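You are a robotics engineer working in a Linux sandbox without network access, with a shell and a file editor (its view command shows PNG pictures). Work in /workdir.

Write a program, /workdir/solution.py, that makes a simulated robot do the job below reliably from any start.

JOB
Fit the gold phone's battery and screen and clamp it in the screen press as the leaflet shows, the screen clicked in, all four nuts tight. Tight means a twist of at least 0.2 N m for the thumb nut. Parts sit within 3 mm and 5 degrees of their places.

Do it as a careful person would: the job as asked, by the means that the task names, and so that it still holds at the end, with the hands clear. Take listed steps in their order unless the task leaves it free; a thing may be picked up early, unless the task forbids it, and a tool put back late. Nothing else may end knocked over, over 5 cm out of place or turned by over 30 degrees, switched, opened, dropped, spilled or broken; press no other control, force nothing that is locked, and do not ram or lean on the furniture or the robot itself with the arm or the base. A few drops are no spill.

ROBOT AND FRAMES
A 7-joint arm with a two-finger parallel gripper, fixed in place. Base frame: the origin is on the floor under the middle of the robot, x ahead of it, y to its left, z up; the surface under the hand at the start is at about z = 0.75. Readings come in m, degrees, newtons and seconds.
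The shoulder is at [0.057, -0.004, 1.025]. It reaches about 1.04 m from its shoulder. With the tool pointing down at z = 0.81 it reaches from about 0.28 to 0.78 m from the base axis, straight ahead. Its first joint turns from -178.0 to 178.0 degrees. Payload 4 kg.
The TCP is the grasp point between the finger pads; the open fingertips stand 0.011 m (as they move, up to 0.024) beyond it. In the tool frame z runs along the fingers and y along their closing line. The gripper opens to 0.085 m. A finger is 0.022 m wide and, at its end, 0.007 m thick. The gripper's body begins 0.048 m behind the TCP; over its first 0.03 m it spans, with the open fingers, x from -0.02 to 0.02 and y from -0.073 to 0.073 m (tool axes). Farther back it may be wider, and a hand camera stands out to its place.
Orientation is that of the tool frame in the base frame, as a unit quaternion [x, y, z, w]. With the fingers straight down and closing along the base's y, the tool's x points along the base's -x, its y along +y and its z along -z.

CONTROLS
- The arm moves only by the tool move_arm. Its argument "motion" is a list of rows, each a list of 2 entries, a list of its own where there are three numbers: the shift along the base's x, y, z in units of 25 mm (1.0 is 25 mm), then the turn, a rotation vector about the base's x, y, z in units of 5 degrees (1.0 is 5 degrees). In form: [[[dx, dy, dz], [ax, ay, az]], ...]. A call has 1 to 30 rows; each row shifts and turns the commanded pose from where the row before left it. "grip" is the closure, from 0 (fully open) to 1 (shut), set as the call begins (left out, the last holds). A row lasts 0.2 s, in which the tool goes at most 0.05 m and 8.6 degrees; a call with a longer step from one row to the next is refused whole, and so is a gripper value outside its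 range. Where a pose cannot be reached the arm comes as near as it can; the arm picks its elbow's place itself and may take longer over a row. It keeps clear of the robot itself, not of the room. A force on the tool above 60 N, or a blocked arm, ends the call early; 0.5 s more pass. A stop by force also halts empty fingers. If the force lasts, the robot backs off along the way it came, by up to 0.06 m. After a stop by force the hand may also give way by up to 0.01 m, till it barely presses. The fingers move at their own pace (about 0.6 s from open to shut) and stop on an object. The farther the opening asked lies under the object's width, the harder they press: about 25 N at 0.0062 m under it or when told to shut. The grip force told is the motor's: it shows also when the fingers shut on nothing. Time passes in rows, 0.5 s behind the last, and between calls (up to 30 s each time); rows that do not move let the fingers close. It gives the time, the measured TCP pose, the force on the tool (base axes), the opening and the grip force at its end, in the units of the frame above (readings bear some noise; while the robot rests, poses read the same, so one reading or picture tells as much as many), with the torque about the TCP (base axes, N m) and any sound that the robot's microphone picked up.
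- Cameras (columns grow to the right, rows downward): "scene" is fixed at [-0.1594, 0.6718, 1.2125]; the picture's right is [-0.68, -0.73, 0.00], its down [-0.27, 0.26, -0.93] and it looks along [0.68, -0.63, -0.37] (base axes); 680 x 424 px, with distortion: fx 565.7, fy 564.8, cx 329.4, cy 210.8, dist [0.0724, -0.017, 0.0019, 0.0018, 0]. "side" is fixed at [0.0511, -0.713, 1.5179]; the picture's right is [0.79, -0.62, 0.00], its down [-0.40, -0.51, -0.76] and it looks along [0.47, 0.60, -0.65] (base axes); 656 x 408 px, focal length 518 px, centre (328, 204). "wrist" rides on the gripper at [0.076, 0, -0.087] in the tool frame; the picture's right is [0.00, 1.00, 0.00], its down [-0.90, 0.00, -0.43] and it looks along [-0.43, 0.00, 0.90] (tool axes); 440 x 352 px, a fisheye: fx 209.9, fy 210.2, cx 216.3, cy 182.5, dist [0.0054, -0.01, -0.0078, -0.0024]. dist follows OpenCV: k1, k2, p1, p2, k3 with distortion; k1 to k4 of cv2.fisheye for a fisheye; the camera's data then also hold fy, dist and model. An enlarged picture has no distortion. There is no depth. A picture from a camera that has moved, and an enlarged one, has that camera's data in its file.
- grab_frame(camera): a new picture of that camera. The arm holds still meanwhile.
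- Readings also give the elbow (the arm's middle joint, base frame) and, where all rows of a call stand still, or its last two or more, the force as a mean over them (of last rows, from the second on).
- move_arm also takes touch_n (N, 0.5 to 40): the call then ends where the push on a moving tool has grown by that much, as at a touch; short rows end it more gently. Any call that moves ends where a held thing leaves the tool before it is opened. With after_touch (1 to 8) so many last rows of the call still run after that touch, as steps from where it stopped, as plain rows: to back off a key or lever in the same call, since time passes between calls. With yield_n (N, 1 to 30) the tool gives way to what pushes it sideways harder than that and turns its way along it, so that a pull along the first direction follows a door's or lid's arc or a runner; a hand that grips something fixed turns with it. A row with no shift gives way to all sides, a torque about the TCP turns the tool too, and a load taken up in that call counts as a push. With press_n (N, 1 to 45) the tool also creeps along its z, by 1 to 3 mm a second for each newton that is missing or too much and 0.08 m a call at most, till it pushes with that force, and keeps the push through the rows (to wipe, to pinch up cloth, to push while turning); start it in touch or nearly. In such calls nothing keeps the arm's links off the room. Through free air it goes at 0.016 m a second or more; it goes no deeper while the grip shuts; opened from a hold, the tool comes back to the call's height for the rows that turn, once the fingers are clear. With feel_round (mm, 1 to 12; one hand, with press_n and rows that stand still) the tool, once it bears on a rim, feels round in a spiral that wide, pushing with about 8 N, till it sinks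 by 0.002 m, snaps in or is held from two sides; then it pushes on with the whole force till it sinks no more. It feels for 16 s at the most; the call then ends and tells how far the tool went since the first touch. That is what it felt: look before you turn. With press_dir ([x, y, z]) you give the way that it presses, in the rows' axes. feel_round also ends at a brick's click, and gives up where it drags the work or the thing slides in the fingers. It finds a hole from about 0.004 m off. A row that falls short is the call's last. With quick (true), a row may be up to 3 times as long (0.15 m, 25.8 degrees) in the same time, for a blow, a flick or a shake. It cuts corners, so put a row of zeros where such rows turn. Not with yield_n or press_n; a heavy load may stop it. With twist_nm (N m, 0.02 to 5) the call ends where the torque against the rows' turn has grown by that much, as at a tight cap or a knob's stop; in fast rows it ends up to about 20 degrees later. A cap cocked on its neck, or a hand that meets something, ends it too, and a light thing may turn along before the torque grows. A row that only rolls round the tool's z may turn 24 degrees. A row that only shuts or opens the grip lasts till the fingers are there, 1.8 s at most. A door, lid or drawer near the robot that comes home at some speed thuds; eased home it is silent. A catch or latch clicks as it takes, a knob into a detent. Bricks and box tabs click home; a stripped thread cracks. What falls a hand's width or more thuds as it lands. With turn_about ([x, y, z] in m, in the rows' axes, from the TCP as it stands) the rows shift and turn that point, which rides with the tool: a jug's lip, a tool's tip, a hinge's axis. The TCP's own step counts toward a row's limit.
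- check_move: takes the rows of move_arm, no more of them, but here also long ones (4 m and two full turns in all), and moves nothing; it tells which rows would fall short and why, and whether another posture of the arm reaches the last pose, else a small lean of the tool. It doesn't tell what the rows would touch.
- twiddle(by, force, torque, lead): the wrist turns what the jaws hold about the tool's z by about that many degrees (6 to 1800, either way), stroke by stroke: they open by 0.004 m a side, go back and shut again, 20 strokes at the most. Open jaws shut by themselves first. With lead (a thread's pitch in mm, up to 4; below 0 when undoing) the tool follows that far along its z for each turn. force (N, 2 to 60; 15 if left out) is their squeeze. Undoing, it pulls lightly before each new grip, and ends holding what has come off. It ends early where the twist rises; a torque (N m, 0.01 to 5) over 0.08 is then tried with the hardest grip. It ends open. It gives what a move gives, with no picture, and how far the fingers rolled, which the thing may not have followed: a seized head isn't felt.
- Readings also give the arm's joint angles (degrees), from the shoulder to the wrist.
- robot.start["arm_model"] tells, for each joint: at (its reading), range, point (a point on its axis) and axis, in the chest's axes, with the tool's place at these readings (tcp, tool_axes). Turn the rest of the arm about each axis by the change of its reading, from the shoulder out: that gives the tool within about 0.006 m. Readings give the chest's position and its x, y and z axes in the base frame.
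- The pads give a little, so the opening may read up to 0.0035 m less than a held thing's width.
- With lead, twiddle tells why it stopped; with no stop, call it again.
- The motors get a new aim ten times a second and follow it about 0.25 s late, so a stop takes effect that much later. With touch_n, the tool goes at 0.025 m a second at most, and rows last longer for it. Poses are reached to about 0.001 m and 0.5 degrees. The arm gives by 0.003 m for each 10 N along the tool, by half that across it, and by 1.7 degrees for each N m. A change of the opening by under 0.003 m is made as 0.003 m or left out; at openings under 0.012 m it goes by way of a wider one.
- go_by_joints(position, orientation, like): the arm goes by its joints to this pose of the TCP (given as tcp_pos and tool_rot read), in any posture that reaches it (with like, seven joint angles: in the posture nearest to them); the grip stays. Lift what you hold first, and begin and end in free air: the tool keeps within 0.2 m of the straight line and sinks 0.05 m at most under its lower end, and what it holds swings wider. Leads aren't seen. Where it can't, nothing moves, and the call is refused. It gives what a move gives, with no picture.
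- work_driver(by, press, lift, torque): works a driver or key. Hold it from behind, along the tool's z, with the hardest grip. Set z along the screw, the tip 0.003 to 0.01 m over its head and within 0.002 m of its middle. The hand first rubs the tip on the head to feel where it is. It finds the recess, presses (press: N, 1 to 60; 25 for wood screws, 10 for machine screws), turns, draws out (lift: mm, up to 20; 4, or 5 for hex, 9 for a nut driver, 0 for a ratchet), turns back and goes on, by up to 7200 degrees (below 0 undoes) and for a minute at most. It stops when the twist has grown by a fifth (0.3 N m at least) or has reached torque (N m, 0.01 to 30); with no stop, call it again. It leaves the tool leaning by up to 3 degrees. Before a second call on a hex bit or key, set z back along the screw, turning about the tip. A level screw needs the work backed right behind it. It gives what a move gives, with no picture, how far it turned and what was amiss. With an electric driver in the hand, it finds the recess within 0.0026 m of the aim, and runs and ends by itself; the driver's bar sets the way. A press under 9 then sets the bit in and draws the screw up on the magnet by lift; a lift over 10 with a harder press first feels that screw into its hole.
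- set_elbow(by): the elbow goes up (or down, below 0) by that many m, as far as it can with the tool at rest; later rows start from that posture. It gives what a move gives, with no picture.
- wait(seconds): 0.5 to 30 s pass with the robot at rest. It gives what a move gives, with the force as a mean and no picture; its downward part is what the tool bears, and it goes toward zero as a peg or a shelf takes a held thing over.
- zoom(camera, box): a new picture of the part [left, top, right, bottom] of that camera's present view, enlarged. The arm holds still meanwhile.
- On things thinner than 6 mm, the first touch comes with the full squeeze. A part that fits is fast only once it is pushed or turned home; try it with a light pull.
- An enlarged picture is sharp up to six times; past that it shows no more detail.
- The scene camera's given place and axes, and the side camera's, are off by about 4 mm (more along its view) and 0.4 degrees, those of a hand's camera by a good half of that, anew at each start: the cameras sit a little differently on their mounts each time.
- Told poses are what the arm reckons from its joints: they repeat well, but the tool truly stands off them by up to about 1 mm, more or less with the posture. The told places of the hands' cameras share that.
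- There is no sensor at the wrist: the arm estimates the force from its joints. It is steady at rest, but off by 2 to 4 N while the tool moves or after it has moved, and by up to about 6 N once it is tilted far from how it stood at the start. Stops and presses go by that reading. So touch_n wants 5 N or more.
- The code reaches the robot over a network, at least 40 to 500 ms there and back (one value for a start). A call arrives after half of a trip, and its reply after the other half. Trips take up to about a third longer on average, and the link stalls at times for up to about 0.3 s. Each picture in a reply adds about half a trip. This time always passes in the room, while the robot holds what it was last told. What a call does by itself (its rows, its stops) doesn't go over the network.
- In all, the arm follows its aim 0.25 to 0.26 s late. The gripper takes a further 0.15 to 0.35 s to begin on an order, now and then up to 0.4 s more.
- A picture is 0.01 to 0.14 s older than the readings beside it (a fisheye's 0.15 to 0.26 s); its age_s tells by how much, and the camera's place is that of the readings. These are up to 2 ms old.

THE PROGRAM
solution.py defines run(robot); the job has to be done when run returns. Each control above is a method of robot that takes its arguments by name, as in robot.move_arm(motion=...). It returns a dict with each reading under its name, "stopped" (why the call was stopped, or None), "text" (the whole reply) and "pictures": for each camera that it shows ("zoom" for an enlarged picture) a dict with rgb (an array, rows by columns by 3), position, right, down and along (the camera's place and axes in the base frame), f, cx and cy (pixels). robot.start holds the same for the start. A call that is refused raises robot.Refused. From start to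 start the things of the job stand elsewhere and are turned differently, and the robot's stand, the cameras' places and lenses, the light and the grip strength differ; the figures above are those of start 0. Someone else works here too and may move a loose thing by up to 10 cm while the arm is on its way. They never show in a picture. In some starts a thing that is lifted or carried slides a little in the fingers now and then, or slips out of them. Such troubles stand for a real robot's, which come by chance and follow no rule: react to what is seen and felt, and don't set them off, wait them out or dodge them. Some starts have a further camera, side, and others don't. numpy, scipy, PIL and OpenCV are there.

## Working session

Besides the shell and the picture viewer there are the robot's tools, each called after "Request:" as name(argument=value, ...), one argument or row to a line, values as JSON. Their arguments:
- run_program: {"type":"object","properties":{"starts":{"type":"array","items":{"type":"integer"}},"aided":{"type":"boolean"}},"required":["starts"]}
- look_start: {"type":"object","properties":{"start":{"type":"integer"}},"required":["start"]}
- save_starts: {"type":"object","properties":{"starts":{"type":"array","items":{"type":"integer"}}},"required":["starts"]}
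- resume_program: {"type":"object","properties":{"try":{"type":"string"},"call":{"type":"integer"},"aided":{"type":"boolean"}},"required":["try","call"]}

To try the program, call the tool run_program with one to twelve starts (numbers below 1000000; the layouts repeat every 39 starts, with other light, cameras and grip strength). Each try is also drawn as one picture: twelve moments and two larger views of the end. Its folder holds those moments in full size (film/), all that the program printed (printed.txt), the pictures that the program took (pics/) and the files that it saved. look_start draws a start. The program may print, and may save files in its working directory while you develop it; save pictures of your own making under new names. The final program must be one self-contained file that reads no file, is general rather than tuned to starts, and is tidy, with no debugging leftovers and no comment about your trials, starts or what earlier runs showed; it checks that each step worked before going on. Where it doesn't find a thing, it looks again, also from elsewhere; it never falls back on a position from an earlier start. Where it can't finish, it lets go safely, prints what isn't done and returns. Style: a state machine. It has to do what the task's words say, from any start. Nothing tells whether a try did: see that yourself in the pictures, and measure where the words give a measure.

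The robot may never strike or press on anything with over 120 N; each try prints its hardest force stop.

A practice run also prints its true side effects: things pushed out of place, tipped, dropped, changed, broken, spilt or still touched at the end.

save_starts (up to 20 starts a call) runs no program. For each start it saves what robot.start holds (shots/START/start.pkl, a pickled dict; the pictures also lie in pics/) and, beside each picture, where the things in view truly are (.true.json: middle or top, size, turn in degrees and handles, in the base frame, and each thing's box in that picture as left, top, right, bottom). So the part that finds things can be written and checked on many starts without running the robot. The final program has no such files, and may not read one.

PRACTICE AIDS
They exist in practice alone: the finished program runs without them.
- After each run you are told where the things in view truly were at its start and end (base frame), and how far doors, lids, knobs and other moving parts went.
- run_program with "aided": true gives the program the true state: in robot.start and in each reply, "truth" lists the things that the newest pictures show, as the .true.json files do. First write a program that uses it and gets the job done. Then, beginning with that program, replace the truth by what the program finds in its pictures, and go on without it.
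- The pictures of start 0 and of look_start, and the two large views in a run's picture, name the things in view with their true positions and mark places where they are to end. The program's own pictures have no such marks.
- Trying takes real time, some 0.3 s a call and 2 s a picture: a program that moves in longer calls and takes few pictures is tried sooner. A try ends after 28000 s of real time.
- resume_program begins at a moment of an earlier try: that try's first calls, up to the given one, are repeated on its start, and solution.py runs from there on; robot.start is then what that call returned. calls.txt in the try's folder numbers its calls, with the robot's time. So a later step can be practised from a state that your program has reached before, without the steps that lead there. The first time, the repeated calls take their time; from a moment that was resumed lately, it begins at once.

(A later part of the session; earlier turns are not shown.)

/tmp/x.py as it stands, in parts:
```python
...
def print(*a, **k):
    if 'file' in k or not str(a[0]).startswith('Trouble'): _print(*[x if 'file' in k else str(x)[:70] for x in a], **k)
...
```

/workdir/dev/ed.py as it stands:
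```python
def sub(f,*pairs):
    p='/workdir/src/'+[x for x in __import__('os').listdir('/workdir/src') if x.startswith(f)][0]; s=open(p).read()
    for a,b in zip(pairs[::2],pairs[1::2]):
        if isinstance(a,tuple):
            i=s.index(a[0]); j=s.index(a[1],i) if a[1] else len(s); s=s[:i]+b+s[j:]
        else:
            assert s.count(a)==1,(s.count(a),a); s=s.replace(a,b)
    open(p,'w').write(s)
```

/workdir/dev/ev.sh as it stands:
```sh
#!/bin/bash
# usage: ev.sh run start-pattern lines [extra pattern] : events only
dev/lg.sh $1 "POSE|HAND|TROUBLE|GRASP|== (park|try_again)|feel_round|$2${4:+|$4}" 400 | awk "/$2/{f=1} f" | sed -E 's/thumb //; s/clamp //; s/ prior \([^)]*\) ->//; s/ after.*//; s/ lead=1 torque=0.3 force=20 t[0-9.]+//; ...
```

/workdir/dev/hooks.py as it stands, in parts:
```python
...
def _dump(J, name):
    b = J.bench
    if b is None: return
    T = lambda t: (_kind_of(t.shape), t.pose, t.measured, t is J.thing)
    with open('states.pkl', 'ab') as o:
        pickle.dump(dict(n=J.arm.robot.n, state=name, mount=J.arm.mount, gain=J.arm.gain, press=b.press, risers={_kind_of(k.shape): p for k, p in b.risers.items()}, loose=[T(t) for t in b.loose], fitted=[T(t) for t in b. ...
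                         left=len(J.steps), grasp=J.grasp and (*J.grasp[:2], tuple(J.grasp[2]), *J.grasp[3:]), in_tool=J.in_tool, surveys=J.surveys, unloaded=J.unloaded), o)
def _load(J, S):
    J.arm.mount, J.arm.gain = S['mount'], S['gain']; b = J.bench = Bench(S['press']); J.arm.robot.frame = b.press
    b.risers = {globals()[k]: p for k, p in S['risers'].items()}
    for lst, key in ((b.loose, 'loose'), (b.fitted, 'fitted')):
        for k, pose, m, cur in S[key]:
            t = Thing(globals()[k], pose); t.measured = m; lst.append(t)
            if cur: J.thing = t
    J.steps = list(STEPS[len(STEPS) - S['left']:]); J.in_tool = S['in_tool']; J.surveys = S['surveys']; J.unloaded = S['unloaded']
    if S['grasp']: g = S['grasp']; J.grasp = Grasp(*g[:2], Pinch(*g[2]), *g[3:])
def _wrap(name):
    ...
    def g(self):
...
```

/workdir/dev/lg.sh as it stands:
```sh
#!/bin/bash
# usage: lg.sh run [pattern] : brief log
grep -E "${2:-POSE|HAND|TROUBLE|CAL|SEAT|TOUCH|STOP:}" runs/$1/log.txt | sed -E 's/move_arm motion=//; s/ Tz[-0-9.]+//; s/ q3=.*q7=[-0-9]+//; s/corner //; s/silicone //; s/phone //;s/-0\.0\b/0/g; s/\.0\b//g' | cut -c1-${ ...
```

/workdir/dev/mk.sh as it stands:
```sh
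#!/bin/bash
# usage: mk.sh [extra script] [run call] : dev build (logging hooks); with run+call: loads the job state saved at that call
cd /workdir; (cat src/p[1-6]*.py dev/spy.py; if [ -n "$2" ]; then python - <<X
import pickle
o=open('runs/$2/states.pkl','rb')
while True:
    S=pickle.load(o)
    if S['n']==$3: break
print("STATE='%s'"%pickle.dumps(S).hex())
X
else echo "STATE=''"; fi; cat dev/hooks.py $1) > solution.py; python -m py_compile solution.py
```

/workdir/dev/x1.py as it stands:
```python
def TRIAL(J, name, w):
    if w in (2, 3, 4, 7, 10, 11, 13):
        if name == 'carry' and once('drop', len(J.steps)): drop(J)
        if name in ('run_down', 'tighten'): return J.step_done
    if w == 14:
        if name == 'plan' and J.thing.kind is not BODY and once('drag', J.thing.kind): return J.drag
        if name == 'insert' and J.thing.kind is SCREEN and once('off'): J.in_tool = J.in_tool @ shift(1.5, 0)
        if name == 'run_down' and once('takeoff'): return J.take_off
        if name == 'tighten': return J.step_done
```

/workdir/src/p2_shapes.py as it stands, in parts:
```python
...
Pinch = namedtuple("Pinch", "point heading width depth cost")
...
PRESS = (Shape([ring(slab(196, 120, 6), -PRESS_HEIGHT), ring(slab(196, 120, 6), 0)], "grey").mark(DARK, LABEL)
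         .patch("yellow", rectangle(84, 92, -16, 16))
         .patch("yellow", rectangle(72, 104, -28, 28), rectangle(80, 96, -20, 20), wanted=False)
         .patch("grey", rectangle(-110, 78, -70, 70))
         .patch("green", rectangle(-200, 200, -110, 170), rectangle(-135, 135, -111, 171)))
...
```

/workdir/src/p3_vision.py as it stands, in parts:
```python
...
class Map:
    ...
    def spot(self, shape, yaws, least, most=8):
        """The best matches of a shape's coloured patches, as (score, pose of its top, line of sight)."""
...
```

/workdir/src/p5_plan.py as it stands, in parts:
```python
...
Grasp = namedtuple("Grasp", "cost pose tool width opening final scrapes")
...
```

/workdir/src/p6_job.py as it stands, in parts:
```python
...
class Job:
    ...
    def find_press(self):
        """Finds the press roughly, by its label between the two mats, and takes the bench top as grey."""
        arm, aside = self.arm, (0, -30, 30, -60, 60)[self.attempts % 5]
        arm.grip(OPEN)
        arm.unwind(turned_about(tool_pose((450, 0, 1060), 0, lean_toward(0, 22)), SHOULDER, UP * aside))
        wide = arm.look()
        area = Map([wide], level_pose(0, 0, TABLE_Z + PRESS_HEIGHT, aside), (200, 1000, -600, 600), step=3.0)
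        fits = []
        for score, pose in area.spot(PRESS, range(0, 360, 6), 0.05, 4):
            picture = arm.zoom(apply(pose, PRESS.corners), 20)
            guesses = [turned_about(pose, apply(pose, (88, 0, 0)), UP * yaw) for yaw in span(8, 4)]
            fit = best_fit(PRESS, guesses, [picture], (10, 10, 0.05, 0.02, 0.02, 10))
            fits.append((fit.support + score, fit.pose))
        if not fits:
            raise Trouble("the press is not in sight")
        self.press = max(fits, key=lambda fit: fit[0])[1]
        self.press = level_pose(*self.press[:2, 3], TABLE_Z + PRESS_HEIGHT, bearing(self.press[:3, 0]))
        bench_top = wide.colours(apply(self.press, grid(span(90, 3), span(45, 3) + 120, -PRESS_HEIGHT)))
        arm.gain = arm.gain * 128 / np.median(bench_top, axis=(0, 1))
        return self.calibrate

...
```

```bash
cd /workdir && python - <<'E'
exec(open('dev/ed.py').read())
sub('p6','for score, pose in area.spot(PRESS','for score, pose, _ in area.spot(PRESS')
s=open('dev/hooks.py').read()
s=s.replace("grasp=J.grasp and (*J.grasp[:2], tuple(J.grasp[2]), *J.grasp[3:])","grasp=J.grasp and tuple(J.grasp)").replace("J.grasp = Grasp(*g[:2], Pinch(*g[2]), *g[3:])","J.grasp = Grasp(*g)")
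open('dev/hooks.py','w').write(s)
E
cat dev/spy.py; cat dev/util.py
cat > dev/names.py <<'E'
# crude check for undefined / unused global names
import ast, sys, builtins, glob
src=''.join(open(f).read() for f in sorted(glob.glob('src/p*.py')))
t=ast.parse(src)
stores=set(); loads={}
for n in ast.walk(t):
    if isinstance(n,ast.Name):
        if isinstance(n.ctx,ast.Store): stores.add(n.id)
        else: loads[n.id]=loads.get(n.id,0)+1
    elif isinstance(n,(ast.FunctionDef,ast.ClassDef)): stores.add(n.name)
    elif isinstance(n,ast.arg): stores.add(n.arg)
    elif isinstance(n,ast.alias): stores.add(n.asname or n.name)
attrs={n.attr for n in ast.walk(t) if isinstance(n,ast.Attribute) and isinstance(n.ctx,ast.Load)}
sattrs={n.attr for n in ast.walk(t) if isinstance(n,ast.Attribute) and isinstance(n.ctx,ast.Store)}
print('undefined',[k for k in loads if k not in stores and not hasattr(builtins,k)])
print('unused',[k for k in stores if k not in loads and k not in attrs], [a for a in sattrs if a not in attrs])
print('long',[(i+1,len(l)) for i,l in enumerate(src.split('\n')) if len(l)>120])
import symtable
def walk(s,g):
    for sym in s.get_symbols():
        if sym.is_global() and sym.is_referenced() and sym.get_name() not in g and not hasattr(builtins,sym.get_name()): print('UNDEF',s.get_name(),sym.get_name())
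        if s.get_type()=='function' and sym.is_local() and not sym.is_referenced() and sym.get_name() not in ('_','self') and not any(c.lookup(sym.get_name()).is_free() for c in s.get_children() if sym.get_name() in c.get_identifiers()): print('unused local',s.get_name(),sym.get_name())
    for c in s.get_children(): walk(c,g)
top=symtable.symtable(src,'s','exec'); walk(top,{s.get_name() for s in top.get_symbols() if s.is_assigned() or s.is_imported() or s.is_namespace()})
E
python dev/names.py
```

```text
# ---- dev only
import pickle, time, sys, traceback
np.set_printoptions(precision=2, suppress=True, linewidth=200)
LOG = []
def say(*a):
    with open('log.txt', 'a') as f: print(*a, file=f)
def pp(pose, frame=None):
    if frame is not None: pose = inverse(frame) @ pose
    e = Rotation.from_matrix(pose[:3, :3]).as_euler('xyz', degrees=True)
    return '(%.1f %.1f %.1f|%.1f %.1f %.1f)' % (*pose[:3, 3], *e)
class Spy:
    def __init__(s, robot): s.r = robot; s.start = robot.start; s.Refused = robot.Refused; s.n = 0; s.frame = None; s.bias = 0
    def __getattr__(s, name):
        def f(**k):
            s.n += 1
            try: r = getattr(s.r, name)(**k)
            except s.Refused as e:
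                say(f'#{s.n} {name} REFUSED {e}'); raise
            for p in r.get('pictures', {}).values(): p['n'] = s.n
            s.truth = r.get('truth')
            with open('replies.pkl', 'ab') as o:
                pickle.dump((name, k, {**r, 'pictures': {c: {a: b for a, b in p.items() if a != 'rgb'} for c, p in r.get('pictures', {}).items()}}), o)
            a = {x: (len(y) if x == 'motion' else np.round(y, 2).tolist() if not isinstance(y, str) else y) for x, y in k.items() if x not in ('position', 'orientation', 'like')}
            t = f'#{s.n} {name} ' + ' '.join(f'{x}={y}' for x, y in a.items())
            if 'tcp_pos' in r:
                tool = shift(*np.array(r['tcp_pos']) * 1000 - s.bias); tool[:3, :3] = Rotation.from_quat(r['tool_rot']).as_matrix()
                extra = [x for x in r['text'].split('\n') if not x.startswith(('clock', 'tcp_pos', 'tool_rot', 'wrist_', 'finger_gap', 'gripper_force', 'joint', 'elbow', 'chest', 'mean force', 'stopped in'))]
                t += f" t{r['clock']} {pp(tool @ turn(x=180), s.frame)} F{r['wrist_force']} Tz{r['wrist_torque'][2]} g{r['finger_gap']*1000:.1f}/{r['gripper_force']} q3={r['joint angles'][2]:.0f} q7={r['joint angles'][6]:.0f} {'STOP:' + str(r['stopped']).split('; the comm')[0].replace('the force on the tool changed by as much as was asked', 'TOUCH') if r['stopped'] else ''} {extra or ''}"
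            say(t)
            return r
        return f
_pi = Picture.__init__
def _pinit(self, data, *a, **k):
    _pi(self, data, *a, **k); self.n = data.get('n'); self.meta = {x: y for x, y in data.items() if x != 'rgb'}
Picture.__init__ = _pinit
def shape_name(sh): return [k for k, v in globals().items() if v is sh and k.isupper()][0]
def keep(tag, shape, fit, pics, arm, blockers=(), **k):
    with open('fits.pkl', 'ab') as o:
        pickle.dump(dict(tag=tag, shape=shape_name(shape), pose=fit.pose, support=fit.support, in_view=fit.in_view, pics=[(p.meta, p.gap) for p in pics], mount=arm.mount, gain=arm.gain, blockers=list(blockers), press=arm.robot.frame, **k), o)
import pickle,json,glob,sys,time
np.set_printoptions(precision=2,suppress=True,linewidth=200)
def truth(s):
    T={}
    for f in glob.glob(f'shots/{s}/pics/*.true.json'):
        for t in json.load(open(f))['things']: T[(t['name'],tuple(t['centre']))]=t
    T=list(T.values()); g={t['name']:np.array(t['centre'])*1000 for t in T}
    yaw=bearing(g['slim battery']-g['silicone pad'])
    return T,level_pose(*g['silicone pad'][:2],764,yaw)@level_pose(80,-210,0,90)
def tool_of(read):
    tool=shift(*np.array(read['tcp_pos'])*1000); tool[:3,:3]=Rotation.from_quat(read['tool_rot']).as_matrix(); return tool
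def sheet(ims,cols,out='pics/a.png',size=None):
    ims=[np.clip(i,0,255).astype('u1') for i in ims]
    if size: ims=[cv2.resize(i,(size,int(size*i.shape[0]/i.shape[1])),interpolation=cv2.INTER_AREA) for i in ims]
    H=max(i.shape[0] for i in ims); W=max(i.shape[1] for i in ims)
    ims=[np.pad(i,((0,H-i.shape[0]),(0,W-i.shape[1]),(0,0))) for i in ims]; ims+=[ims[0]*0]*(-len(ims)%cols)
    cv2.imwrite(out,np.vstack([np.hstack(ims[i:i+cols]) for i in range(0,len(ims),cols)])[...,::-1])
def overlay(shape,fit,p,text='',blockers=()):
    im=np.clip(255*(np.clip(p.rgb,0,255)/255)**.8,0,255).astype('u1').copy()
    idx,_=visible_edges(shape,fit.pose,p,[*blockers,*hand_solids(p.tool,p.gap)])
    for u in p.project(apply(fit.pose,shape.edges[idx,0])): cv2.circle(im,(int(round(u[0])),int(round(u[1]))),1,(0,255,255),-1)
    cv2.putText(im,f'{text} {fit.support:.2f} {fit.in_view:.2f}',(4,18),0,.6,(255,255,0),2); return im
def records(f):
    out=[]
    try:
        with open(f,'rb') as o:
            while True: out.append(pickle.load(o))
    except (EOFError,FileNotFoundError,pickle.UnpicklingError): return out
_idx={}
def pic_of(run,meta,gap,mount,gain):
    if run not in _idx: _idx[run]=[(json.load(open(f)),f[:-4]+'png') for f in sorted(glob.glob(f'runs/{run}/pics/*.json'),key=lambda f:int(f.split('/')[-1].split('_')[0])) if 'true' not in f]
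    if 'png' in meta: rgb=cv2.imdecode(meta['png'],1)
    else: rgb=cv2.imread([f for j,f in _idx[run] if np.allclose(j['position'],meta['position'],atol=1e-5) and abs(j['cx']-meta['cx'])<.01 and j.get('age_s')==meta.get('age_s')][0])[...,::-1]
    p=Picture({**meta,'rgb':rgb},mount,gap=gap); p.tool=p.told@inverse(CAMERA_IN_TOOL); p.rgb=p.rgb*np.float32(gain); p.n=meta.get('n'); return p
def fits(run):
    R=records(f'runs/{run}/fits.pkl')
    for r in R: r['run']=run; r['sh']=globals().get(r['shape'])
    return R
def pics(r): return [pic_of(r['run'],m,g,r['mount'],r['gain']) for m,g in r['pics']]
def fits(run):
    R=records(f'runs/{run}/fits.pkl')
    for r in R: r['run']=run; r['K']=globals().get(r.get('kind'))
    return R
def bench_at(r):
    b=Bench(r['press']); b.loose=[Thing(globals()[k],p) for k,p in r['loose']]; b.fitted=[Thing(globals()[k],p) for k,p in r['fitted']]
    th=None; b.risers={globals()[k]:p for k,p in (r.get('risers') or {}).items()}
    if 'prior' in r: th=[t for t in b.loose+b.fitted if t.kind is r['K'] and np.allclose(t.pose,r['prior'])][0]; th.sight=r.get('sight',UP)
    return b,th
def pp(pose, frame=None):
    if frame is not None: pose = inverse(frame) @ pose
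    e = Rotation.from_matrix(pose[:3, :3]).as_euler('xyz', degrees=True)
    return ('(%.1f %.1f %.1f|%.1f %.1f %.1f)' % (*pose[:3, 3], *e)).replace('-0.0','0').replace('.0','')
def runs(pat): return sorted([f.split('/')[1] for f in glob.glob(f'runs/{pat}/log.txt')],key=lambda s:(s[:3],int(s.split('start')[1])))
def states(run): return records(f'runs/{run}/states.pkl')
def bench_of(S):
    b=Bench(S['press']); th=None
    if isinstance(S['risers'],dict): b.risers={globals()[k]:p for k,p in S['risers'].items()}
    else: b.fixed=np.vstack([b.fixed,S['risers']])
    for lst,key in ((b.loose,'loose'),(b.fitted,'fitted')):
        for k,pose,m,cur in S[key]:
            t=Thing(globals()[k],pose); t.measured=m; lst.append(t)
            if cur: th=t
    return b,th
def target_of(S,b):
    J=Job.__new__(Job); J.bench=b; J.steps=list(STEPS[len(STEPS)-S['left']:]); return J.target
TRUE={'STOP':'corner stop','PAD':'silicone pad','BODY':'phone body','BATTERY':'slim battery','SCREEN':'phone screen','CUSHION':'rubber cushion','PLATE':'pressure plate','BAR':'clamp bar','NUT':'thumb nut'}
def true_near(r,point):
    T=r['truth'] or []; T=T['things'] if isinstance(T,dict) else T
    T=[t for t in T if t['name']==TRUE[r['kind']] and 'centre' in t]
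    return min(T,key=lambda t:norm(np.array(t['centre'])*1000-point)) if T else None
def judge(r,pose):
    m=apply(pose,r['K'].shape.middle); t=true_near(r,m)
    if t is None: return 999,0,None
    dt=abs(tilt_of(pose)-t['tilt'])
    if r['kind'] in('BAR','PAD','CUSHION','PLATE'): dt=min(dt,abs(180-tilt_of(pose)-t['tilt']))
    return norm(np.array(t['centre'])*1000-m),dt,t
undefined ['refusal', 'trouble']
unused ['__init__', '_'] []
long [(949, 121), (1314, 122), (1519, 122)]
unused local rectangle steps
unused local _add_edge face
unused local _add_edge other_face
unused local pinches point
unused local pinches across
unused local pinches width
unused local pinches depth
unused local pinches cost
unused local pinches_across width
unused local pinches_across height
unused local pinches_across tips
unused local hand_solids tool
unused local genexpr .0
unused local fit_edges blockers
unused local genexpr .0
unused local best_fit shape
unused local best_fit pictures
unused local best_fit spread
unused local best_fit blockers
unused local best_fit anchor
unused local genexpr .0
unused local genexpr .0
unused local calibrate reach
unused local misses pose
unused local same_among within
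unused local others thing
unused local genexpr .0
unused local genexpr .0
unused local blockers foot
unused local genexpr .0
unused local genexpr .0
unused local genexpr .0
unused local genexpr .0
unused local genexpr .0
unused local genexpr .0
unused local handiest_rest in_tool
unused local genexpr .0
unused local genexpr .0
unused local genexpr .0
unused local genexpr .0
unused local genexpr .0
unused local genexpr .0
unused local plan_drag walls
unused local genexpr .0
unused local genexpr .0
unused local genexpr .0
unused local genexpr .0
unused local genexpr .0
unused local genexpr .0
unused local genexpr .0
unused local fitted kind
unused local genexpr .0
unused local genexpr .0
unused local genexpr .0
unused local genexpr .0
unused local genexpr .0
```

```bash
cd /workdir && sed -i "/unused local/d" dev/names.py && (cat dev/x_common.py dev/x1.py; echo "CAP=520") > /tmp/x.py; dev/mk.sh /tmp/x.py
```

```text
(no output)
```

Request:
run_program(
  starts=[2,14],
  aided=true,
)

```text
start 2: the program ran to its end; ended at 596 s after 376 calls; force stops 0; side effects: none; picture: runs/018_start2/film.png
truly, at the start (base frame, m): corner stop middle [0.467, -0.119, 0.762], turned 97.0 degrees; corner stop middle [0.548, -0.096, 0.762], turned 33.0 degrees; corner stop middle [0.433, 0.116, 0.762], turned -1.0 degrees; corner stop middle [0.5, -0.247, 0.762], turned -114.0 degrees; silicone pad middle [0.556, 0.035, 0.763], turned -90.0 degrees; phone body middle [0.644, 0.035, 0.765], turned -90.0 degrees; slim battery middle [0.726, 0.035, 0.763], turned -90.0 degrees; rubber cushion middle [0.556, -0.371, 0.764], turned -87.0 degrees; pressure plate middle [0.644, -0.366, 0.765], turned -87.0 degrees; clamp bar middle [0.702, -0.501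, 0.759], turned -49.0 degrees; clamp bar middle [0.708, -0.338, 0.759], turned 12.0 degrees; phone screen middle [0.47, -0.375, 0.762], turned -87.0 degrees; thumb nut middle [0.421, 0.04, 0.758], turned 151.0 degrees; thumb nut middle [0.428, 0.171, 0.758], turned -39.0 degrees; thumb nut middle [0.8, 0.111, 0.758], turned -74.0 degrees; thumb nut middle [0.554, 0.182, 0.76], turned 118.0 degrees
truly, at the end (base frame, m): corner stop middle [0.467, -0.119, 0.762], turned 97.0 degrees; corner stop middle [0.64, -0.118, 0.772], turned -97.0 degrees; corner stop middle [0.433, 0.116, 0.762], turned -1.0 degrees; corner stop middle [0.513, -0.22, 0.762], turned -120.0 degrees; silicone pad middle [0.556, 0.035, 0.763], turned -90.0 degrees; phone body middle [0.644, 0.035, 0.765], turned -90.0 degrees; slim battery middle [0.726, 0.035, 0.763], turned -90.0 degrees; rubber cushion middle [0.556, -0.371, 0.764], turned -87.0 degrees; pressure plate middle [0.644, -0.366, 0.765], turned -87.0 degrees; clamp bar middle [0.702, -0.501, 0.759], turned -49.0 degrees; clamp bar middle [0.708, -0.338, 0.759], turned 12.0 degrees; phone screen middle [0.47, -0.375, 0.762], turned -87.0 degrees; thumb nut middle [0.421, 0.04, 0.758], turned 151.0 degrees; thumb nut middle [0.428, 0.171, 0.758], turned -39.0 degrees; thumb nut middle [0.8, 0.111, 0.758], turned -74.0 degrees; thumb nut middle [0.554, 0.182, 0.76], turned 118.0 degrees
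Not done: fit corner stop, fit corner stop, fit corner stop, fit corne

start 14: the program ran to its end; ended at 565 s after 370 calls; force stops 0; side effects: none; picture: runs/018_start14/film.png
truly, at the start (base frame, m): corner stop middle [0.666, 0.131, 0.765], turned 74.0 degrees; corner stop middle [0.676, -0.054, 0.764], turned -43.0 degrees; corner stop middle [0.498, -0.154, 0.762], turned -86.0 degrees; corner stop middle [0.424, -0.105, 0.762], turned 154.0 degrees; silicone pad middle [0.506, 0.035, 0.763], turned -90.0 degrees; phone body middle [0.594, 0.035, 0.765], turned -90.0 degrees; slim battery middle [0.676, 0.035, 0.763], turned -90.0 degrees; rubber cushion middle [0.522, -0.38, 0.764], turned -90.0 degrees; pressure plate middle [0.61, -0.38, 0.765], turned -90.0 degrees; clamp bar middle [0.422, -0.221, 0.756], turned -141.0 degrees; clamp bar middle [0.516, -0.554, 0.756], turned -74.0 degrees; phone screen middle [0.436, -0.38, 0.762], turned -90.0 degrees; thumb nut middle [0.46, 0.18, 0.76], turned 1.0 degrees; thumb nut middle [0.411, 0.206, 0.758], turned -79.0 degrees; thumb nut middle [0.574, 0.192, 0.758], turned -95.0 degrees; thumb nut middle [0.386, 0.159, 0.758], turned 99.0 degrees
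truly, at the end (base frame, m): corner stop middle [0.556, -0.235, 0.776], turned 0.0 degrees; corner stop middle [0.611, -0.116, 0.776], turned -180.0 degrees; corner stop middle [0.611, -0.235, 0.776], turned 90.0 degrees; corner stop middle [0.556, -0.116, 0.776], turned -90.0 degrees; silicone pad middle [0.583, -0.175, 0.766], turned -90.0 degrees; phone body middle [0.594, 0.035, 0.765], turned -90.0 degrees; slim battery middle [0.676, 0.035, 0.763], turned -90.0 degrees; rubber cushion middle [0.522, -0.38, 0.764], turned -90.0 degrees; pressure plate middle [0.61, -0.38, 0.765], turned -90.0 degrees; clamp bar middle [0.422, -0.221, 0.756], turned -141.0 degrees; clamp bar middle [0.516, -0.554, 0.756], turned -74.0 degrees; phone screen middle [0.436, -0.38, 0.762], turned -90.0 degrees; thumb nut middle [0.46, 0.18, 0.76], turned 1.0 degrees; thumb nut middle [0.411, 0.206, 0.758], turned -79.0 degrees; thumb nut middle [0.574, 0.192, 0.758], turned -95.0 degrees; thumb nut middle [0.386, 0.159, 0.758], turned 99.0 degrees
```

```bash
cd /workdir; dev/ev.sh 018_start2 'CAL' 90 '== (drag|survey|give)'
```

```text
  CAL (-2.3 1.3 -5.7|0.2 0.1 0) (633 -174.2 764.3|0 0 90) guess (-3.1 0.9 -0.3|0 0 0) 19
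== survey fit stop [0]
  POSE stop (79.2 85.1 -13.9|0.1 -0.1 -57.3) 0.92 1.00
  GRASP (0 -5 38.5|0 12 90) w28/42 c38 F
!! TROUBLE in carry synthetic drop
  POSE stop (58 -5.3 8.1|-90.1 45 170.1) 0.96 1.00
  GRASP None
== drag fit stop [0]
  POSE stop (54 3.7 8.6|-90.1 45 171) 0.99 1.00
  GRASP None
== drag fit stop [0]
  POSE stop (56.8 5.3 8.4|-90 45 172) 0.97 1.00
  GRASP None
== drag fit stop [0]
  POSE stop (58.7 5 8.5|-90.1 45 172.6) 0.97 1.00
  GRASP None
== drag fit stop [0]
!! TROUBLE in drag a move was : the held thing left the tool
== survey fit stop [0]
  POSE stop (-71.2 133.4 -14|0.1 -0.3 156.4) 0.96 1.00
  GRASP (-8 0 29.6|0 0 180) w28/42 c52 
== park fit stop [0]
  HAND stop (0.1 0 0|0 0 0)
  POSE stop (-45.4 119.2 -13.7|1.6 -0.4 150) 0.86 1.00
  GRASP (0 -8 29.6|0 0 90) w28/42 c53 
== park fit stop [0]
  HAND stop (0 -0.2 0|0 0 0)
  POSE stop (-45.4 118.5 -13.3|0.7 -0.6 149.8) 0.86 1.00
  GRASP (-8 0 29.6|0 0 0) w28/42 c52 
== park fit stop [0]
  HAND stop (-0.3 0 0|0 0 0)
  POSE stop (-45.7 120.2 -14.4|-0.6 0 150.4) 0.89 1.00
  GRASP (0 -8 29.6|0 0 90) w28/42 c52 
== park fit stop [0]
  HAND stop (0 -0.4 0|0 0 0)
  POSE stop (-45.7 119.6 -14.5|0 -0.4 149.9) 0.96 1.00
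  GRASP (-8 0 29.6|0 0 0) w28/42 c53 
== drag fit stop [0]
  POSE stop (-26.4 120.9 -14.1|0 -0.9 149.9) 0.92 1.00
  GRASP (0 -8 29.6|0 0 90) w28/42 c52 
== park fit stop [0]
  HAND stop (0 -0.3 0|0 0 0)
  POSE stop (-45.1 119.8 -14.3|-0.1 -0.4 150) 0.97 1.00
  GRASP (-8 0 29.6|0 0 0) w28/42 c53 
== park fit stop [0]
  HAND stop (-0.1 0 0|0 0 0)
  POSE stop (-45.4 120.1 -14.4|-0.1 0 149.9) 0.95 1.00
  GRASP (0 -8 29.6|0 0 90) w28/42 c54 
== park fit stop [0]
  HAND stop (-0.1 0.1 0|0 0 0)
  POSE stop (-45.1 120.1 -14.3|-0.6 -0.4 150.1) 0.87 1.00
  GRASP (-8 0 29.6|0 0 0) w28/42 c52 
== give_up fit stop [0]
```

```bash
cd /workdir && dev/ev.sh 018_start14 'CAL' 50 '== (drag|survey|give)'
```

```text
  CAL (-3.1 -1.8 -1.8|0 0.2 -0.4) (584.7 -175.7 764.5|0 0 90.1) guess (-2.6 3.5 -0.5|0 0 -0.4) 19
== survey fit stop [0]
  POSE stop (122.1 -93.3 -11.9|4.8 4 -133.2) 0.75 1.00
== drag fit stop [0]
  POSE stop (119.8 -94.2 -11.6|4.3 3.6 -133.1) 0.69 1.00
  GRASP (0 -8 29.6|0 0 90) w28/42 c12 F
  HAND stop (-0.1 0.2 0|0 0 0)
#107 5 FR (67.7 -27.2 30|-0.2 -0.4 179.8) F[0,-1.6,1.4] g28.1/32.2 STOP:: it sank and bears again,or is held from t
  POSE stop (59.7 -27.5 -0.7|0.3 -0.1 89.8) 0.95 1.00
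  POSE stop (22 85.6 -13.7|0.5 -0.3 -176.2) 0.84 1.00
  GRASP (0 -8 29.6|0 0 90) w28/42 c56 
== park fit stop [1]
  HAND stop (-0.1 -0.4 0|0 0 0)
  POSE stop (14.9 134.1 -13.9|0 -0.2 -149.8) 0.93 1.00
  GRASP (-8 0 29.6|0 0 0) w28/42 c10 F
  HAND stop (-0.9 0 0|0 0 0)
  POSE stop (-59 -27.2 0.3|-0.1 0.1 -0.1) 0.98 1.00
  POSE stop (70.6 159.7 -14.6|0.3 0 64.2) 0.94 1.00
  GRASP (-8 0 29.6|0 0 180) w28/42 c14 F
  HAND stop (0.6 0 0|0 0 0)
  POSE stop (59.7 27.3 0.2|0.4 -0.5 180) 0.94 1.00
  POSE stop (300.4 -45.7 7.5|-91.8 -11.8 -95.9) 0.59 0.55
  GRASP (0 -19.8 23.6|0 -54 90) w28/42 c119 
!! TROUBLE in pick the stop no longer lies where it was measured
== survey fit stop [3]
  POSE stop (312.4 -31.1 -10.8|0.2 -0.1 -7.8) 0.76 1.00
  GRASP (0 -8 29.6|0 0 -90) w28/42 c15 F
  HAND stop (0 0.7 0|0 0 0)
#301 5 FR (-66.9 27.8 29.2|0.2 0 179.9) F[-1.2,-2,1] g28.1/32.7 STOP:: it sank and bears again,or is held from two 
  POSE stop (-59.4 27.5 -0.3|0 -0.1 -90.2) 0.91 1.00
  POSE pad (210.5 76.8 -2.6|0.1 -0.1 0) 0.84 1.00
== drag fit pad [4]
  POSE pad (210.6 76.7 -2.5|-0.5 0.1 0.1) 0.82 1.00
  GRASP (0 0 20.6|0 0 0) w58/72 c15 F
  HAND pad (0.1 0 0|0 0 0.1)
  POSE pad (0.1 0 0.2|-0.9 0.1 0.1) 0.83 0.71
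```

```bash
cd /workdir && cat dev/v8.py dev/all.py; grep -n -A22 -m1 '== drag' runs/018_start2/log.txt | sed -E 's/move_arm motion=//; s/ Tz[-0-9.]+//; s/ q3=.*q7=[-0-9]+//' | cut -c1-150; grep -n -A14 '== drag' runs/018_start14/log.txt | sed -E 's/move_arm motion=//; s/ Tz[-0-9.]+//; s/ q3=.*q7=[-0-9]+//' | cut -c1-150
```

```text
# overlays: v8.py cols size run:n ...
exec(open('dev/all.py').read())
ims=[]
for a in sys.argv[3:]:
    run,n=a.split(':'); run=run.replace('s','_start'); r=min([r for r in fits(run) if r['tag'] in('pose','hand')],key=lambda r:abs(r['n']-int(n))); b,th=bench_at(r)
    for p in pics(r):
        pose=r['pose'] if r['tag']=='pose' else p.tool@(r['seen'] if r['seen'] is not None else r['in_tool'])
        ims.append(overlay(r['K'].shape,Fit(pose,r.get('support',0),r.get('in_view',0)),p,str(r['n']),b.blockers(th) if th else []))
sheet(ims,int(sys.argv[1]),size=int(sys.argv[2]))
import glob as _g
for _f in sorted(_g.glob('/workdir/src/p*.py'))+['/workdir/dev/util.py']: exec(compile(open(_f).read(),_f,'exec'))
123:== drag fit corner stop [0] after #96
124-#97 1 grip=0.95 t166.5 (85.5 -5.3 70.4|0.2 -0.1 139.5) F[-0.2, -0.7, 1.1] g3.9/0.0  
125-#98 2 t167.5 (55.5 -16.4 92.2|0.0 -0.3 138.6) F[-0.9, -1.1, 1.7] g3.9/0.0  
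126-#99 8 touch_n=7 t169.8 (55.5 -16.3 56.8|-0.1 -0.3 138.6) F[-1.5, -1.1, 0.9] g3.9/0.0  
127-#100 11 touch_n=6 t171.9 (55.3 -17.0 52.0|0.1 -0.2 138.6) F[-0.6, -0.3, 1.1] g0.0/5.9 STOP:stopped in row 8: TOUCH 
128-#101 4 t174.4 (55.3 -16.3 51.8|0.3 0.1 138.5) F[-0.9, -1.5, 7.2] g0.0/18.0  
129-#102 14 touch_n=20 t176.9 (41.9 -2.6 52.7|0.1 0.6 138.9) F[-1.0, -2.2, 1.5] g3.9/0.1 STOP:stopped in row 9: the held thing left the tool 
130-#103 4 t178.4 (42.3 -2.0 89.0|0.1 0.5 138.9) F[-0.7, -0.2, 0.3] g3.9/0.1  
131-== inspect fit corner stop [0] after #103
132-#104 1 grip=0.0 t180.0 (42.4 -2.2 89.5|0.1 0.5 138.9) F[-0.7, -0.2, 0.3] g84.6/0.1  
133-#105 2 t181.4 (68.4 10.1 62.7|-0.3 -0.0 136.1) F[-2.1, -0.5, 1.1] g84.6/0.1  
134-#106 wait seconds=0.5 t182.5 (68.0 10.1 62.7|-0.2 -0.2 136.1) F[-2.1, -0.5, 1.1] g84.6/0.1  
135-#107 wait seconds=0.5 t183.9 (68.0 10.1 62.8|-0.2 -0.2 136.1) F[-2.1, -0.5, 1.0] g84.6/0.0  
136-#108 zoom camera=wrist box=[125, 105, 238, 217]
137-#109 11 t186.9 (66.2 -19.3 62.6|0.3 -0.0 -164.2) F[-0.6, -1.6, 1.2] g84.6/0.0  
138-#110 wait seconds=0.5 t188.0 (66.3 -19.2 62.6|0.3 -0.0 -164.2) F[-0.6, -1.6, 1.2] g84.6/0.2  
139-#111 zoom camera=wrist box=[204, 101, 318, 214]
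140-  POSE corner stop prior (35.4 17.4 8.1|-90.1 45.0 170.1) -> (54.0 3.7 8.6|-90.1 45.0 171.0) 0.99 1.00 2.3s
141-== plan fit corner stop [0] after #111
142-  GRASP None 0.1s
143-== drag fit corner stop [0] after #111
144-#112 1 grip=0.95 t193.4 (66.3 -19.2 62.6|0.3 -0.0 -164.2) F[-0.7, -1.6, 1.3] g3.5/0.1  
145-#113 2 t194.4 (51.9 -8.4 93.5|0.0 0.2 -161.9) F[-0.8, -0.6, 0.9] g3.5/0.1  
87:== drag fit corner stop [0] after #69
88-#70 1 grip=0.95 t116.9 (105.0 -94.4 54.7|-0.1 0.2 24.4) F[0.3, -2.0, 0.4] g3.1/0.0  
89-#71 2 t117.9 (121.4 -93.5 77.4|-0.1 0.2 25.0) F[0.2, -1.6, -0.1] g3.1/0.1  
90-#72 7 touch_n=7 t119.8 (121.9 -92.9 41.8|0.0 0.2 25.0) F[-1.1, -2.0, 0.0] g3.1/0.1  
91-#73 11 touch_n=6 t121.9 (122.4 -94.1 38.0|-0.3 0.1 25.0) F[-0.3, -1.1, 1.7] g2.9/0.0 STOP:stopped in row 7: TOUCH 
92-#74 4 t123.2 (122.0 -93.8 37.9|0.0 -0.3 25.0) F[-1.5, -0.3, 5.8] g3.1/0.2  
93-#75 7 touch_n=20 t125.2 (135.0 -80.2 38.7|-0.4 0.3 24.9) F[1.5, -2.2, 5.9] g3.1/0.8  
94-#76 5 t126.8 (136.0 -78.6 88.0|-0.2 0.0 24.9) F[0.5, -2.5, 0.6] g3.1/0.0  
95-== inspect fit corner stop [0] after #76
96-#77 1 grip=0.0 t128.3 (136.0 -78.6 87.8|-0.2 0.0 24.9) F[0.5, -2.4, 0.6] g85.2/0.1  
97-#78 set_elbow by=0.3 t129.9 (136.1 -78.4 87.5|0.1 -0.1 24.9) F[-0.1, -1.4, 0.4] g85.2/0.0  ['out of reach, approached as far as the arm can: row 1'
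98-#79 2 t131.3 (118.3 -89.0 53.9|0.4 0.1 25.9) F[-0.8, -2.4, 0.9] g85.2/0.1  
99-#80 wait seconds=0.5 t132.3 (118.2 -88.6 53.9|0.3 0.2 25.9) F[-0.4, -1.9, 0.9] g85.2/0.1  
100-#81 wait seconds=0.5 t133.4 (118.2 -88.5 53.8|0.4 0.2 25.9) F[-0.6, -2.1, 0.9] g85.2/0.1  
101-#82 zoom camera=wrist box=[157, 119, 272, 234]
--
421:== drag fit silicone pad [4] after #322
422-#323 1 grip=0.95 t497.8 (212.7 79.3 77.7|-0.2 0.2 -115.7) F[-0.4, -2.6, 1.8] g4.3/0.0  
423-#324 2 t498.8 (210.6 76.2 66.3|-0.2 0.2 -115.7) F[0.8, -1.6, 1.7] g4.3/0.0  
424-#325 8 touch_n=7 t501.0 (210.8 75.8 31.2|-0.2 0.2 -115.7) F[-0.3, -2.1, 1.7] g4.3/0.0  
425-#326 11 touch_n=6 t502.9 (211.0 75.6 26.5|-0.1 0.1 -115.7) F[0.3, -2.6, 1.3] g4.3/0.1 STOP:stopped in row 7: TOUCH 
426-#327 4 t504.2 (210.8 75.7 26.4|0.1 -0.1 -115.8) F[-0.9, -1.1, 9.2] g1.9/3.1  
427-#328 7 touch_n=20 t506.5 (225.7 74.1 26.3|-0.1 -0.4 -115.9) F[-0.8, -1.9, 1.7] g3.1/0.0 STOP:stopped in row 7: the held thing left the tool 
428-#329 5 t508.1 (226.5 74.1 90.3|-0.1 -0.5 -115.9) F[-0.1, -0.6, 0.5] g3.6/0.0  
429-== inspect fit silicone pad [4] after #329
430-#330 1 grip=0.0 t509.6 (226.5 74.1 90.1|-0.2 -0.5 -115.9) F[0.0, -0.5, 0.4] g84.7/0.0  
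431-#331 2 t510.9 (227.9 81.6 76.3|0.0 0.0 -113.6) F[0.2, -2.6, 1.5] g84.7/0.1  
432-#332 wait seconds=0.5 t511.9 (228.1 81.5 76.3|0.0 0.0 -113.6) F[0.2, -2.6, 1.6] g84.7/0.1  
433-#333 wait seconds=0.5 t513.0 (228.1 81.5 76.3|0.0 0.0 -113.6) F[0.2, -2.5, 1.6] g84.7/0.1  
434-#334 zoom camera=wrist box=[120, 74, 314, 268]
435-#335 17 t517.1 (220.3 76.0 77.0|0.2 -0.1 6.4) F[-0.1, -1.5, 1.3] g84.7/0.1  
```

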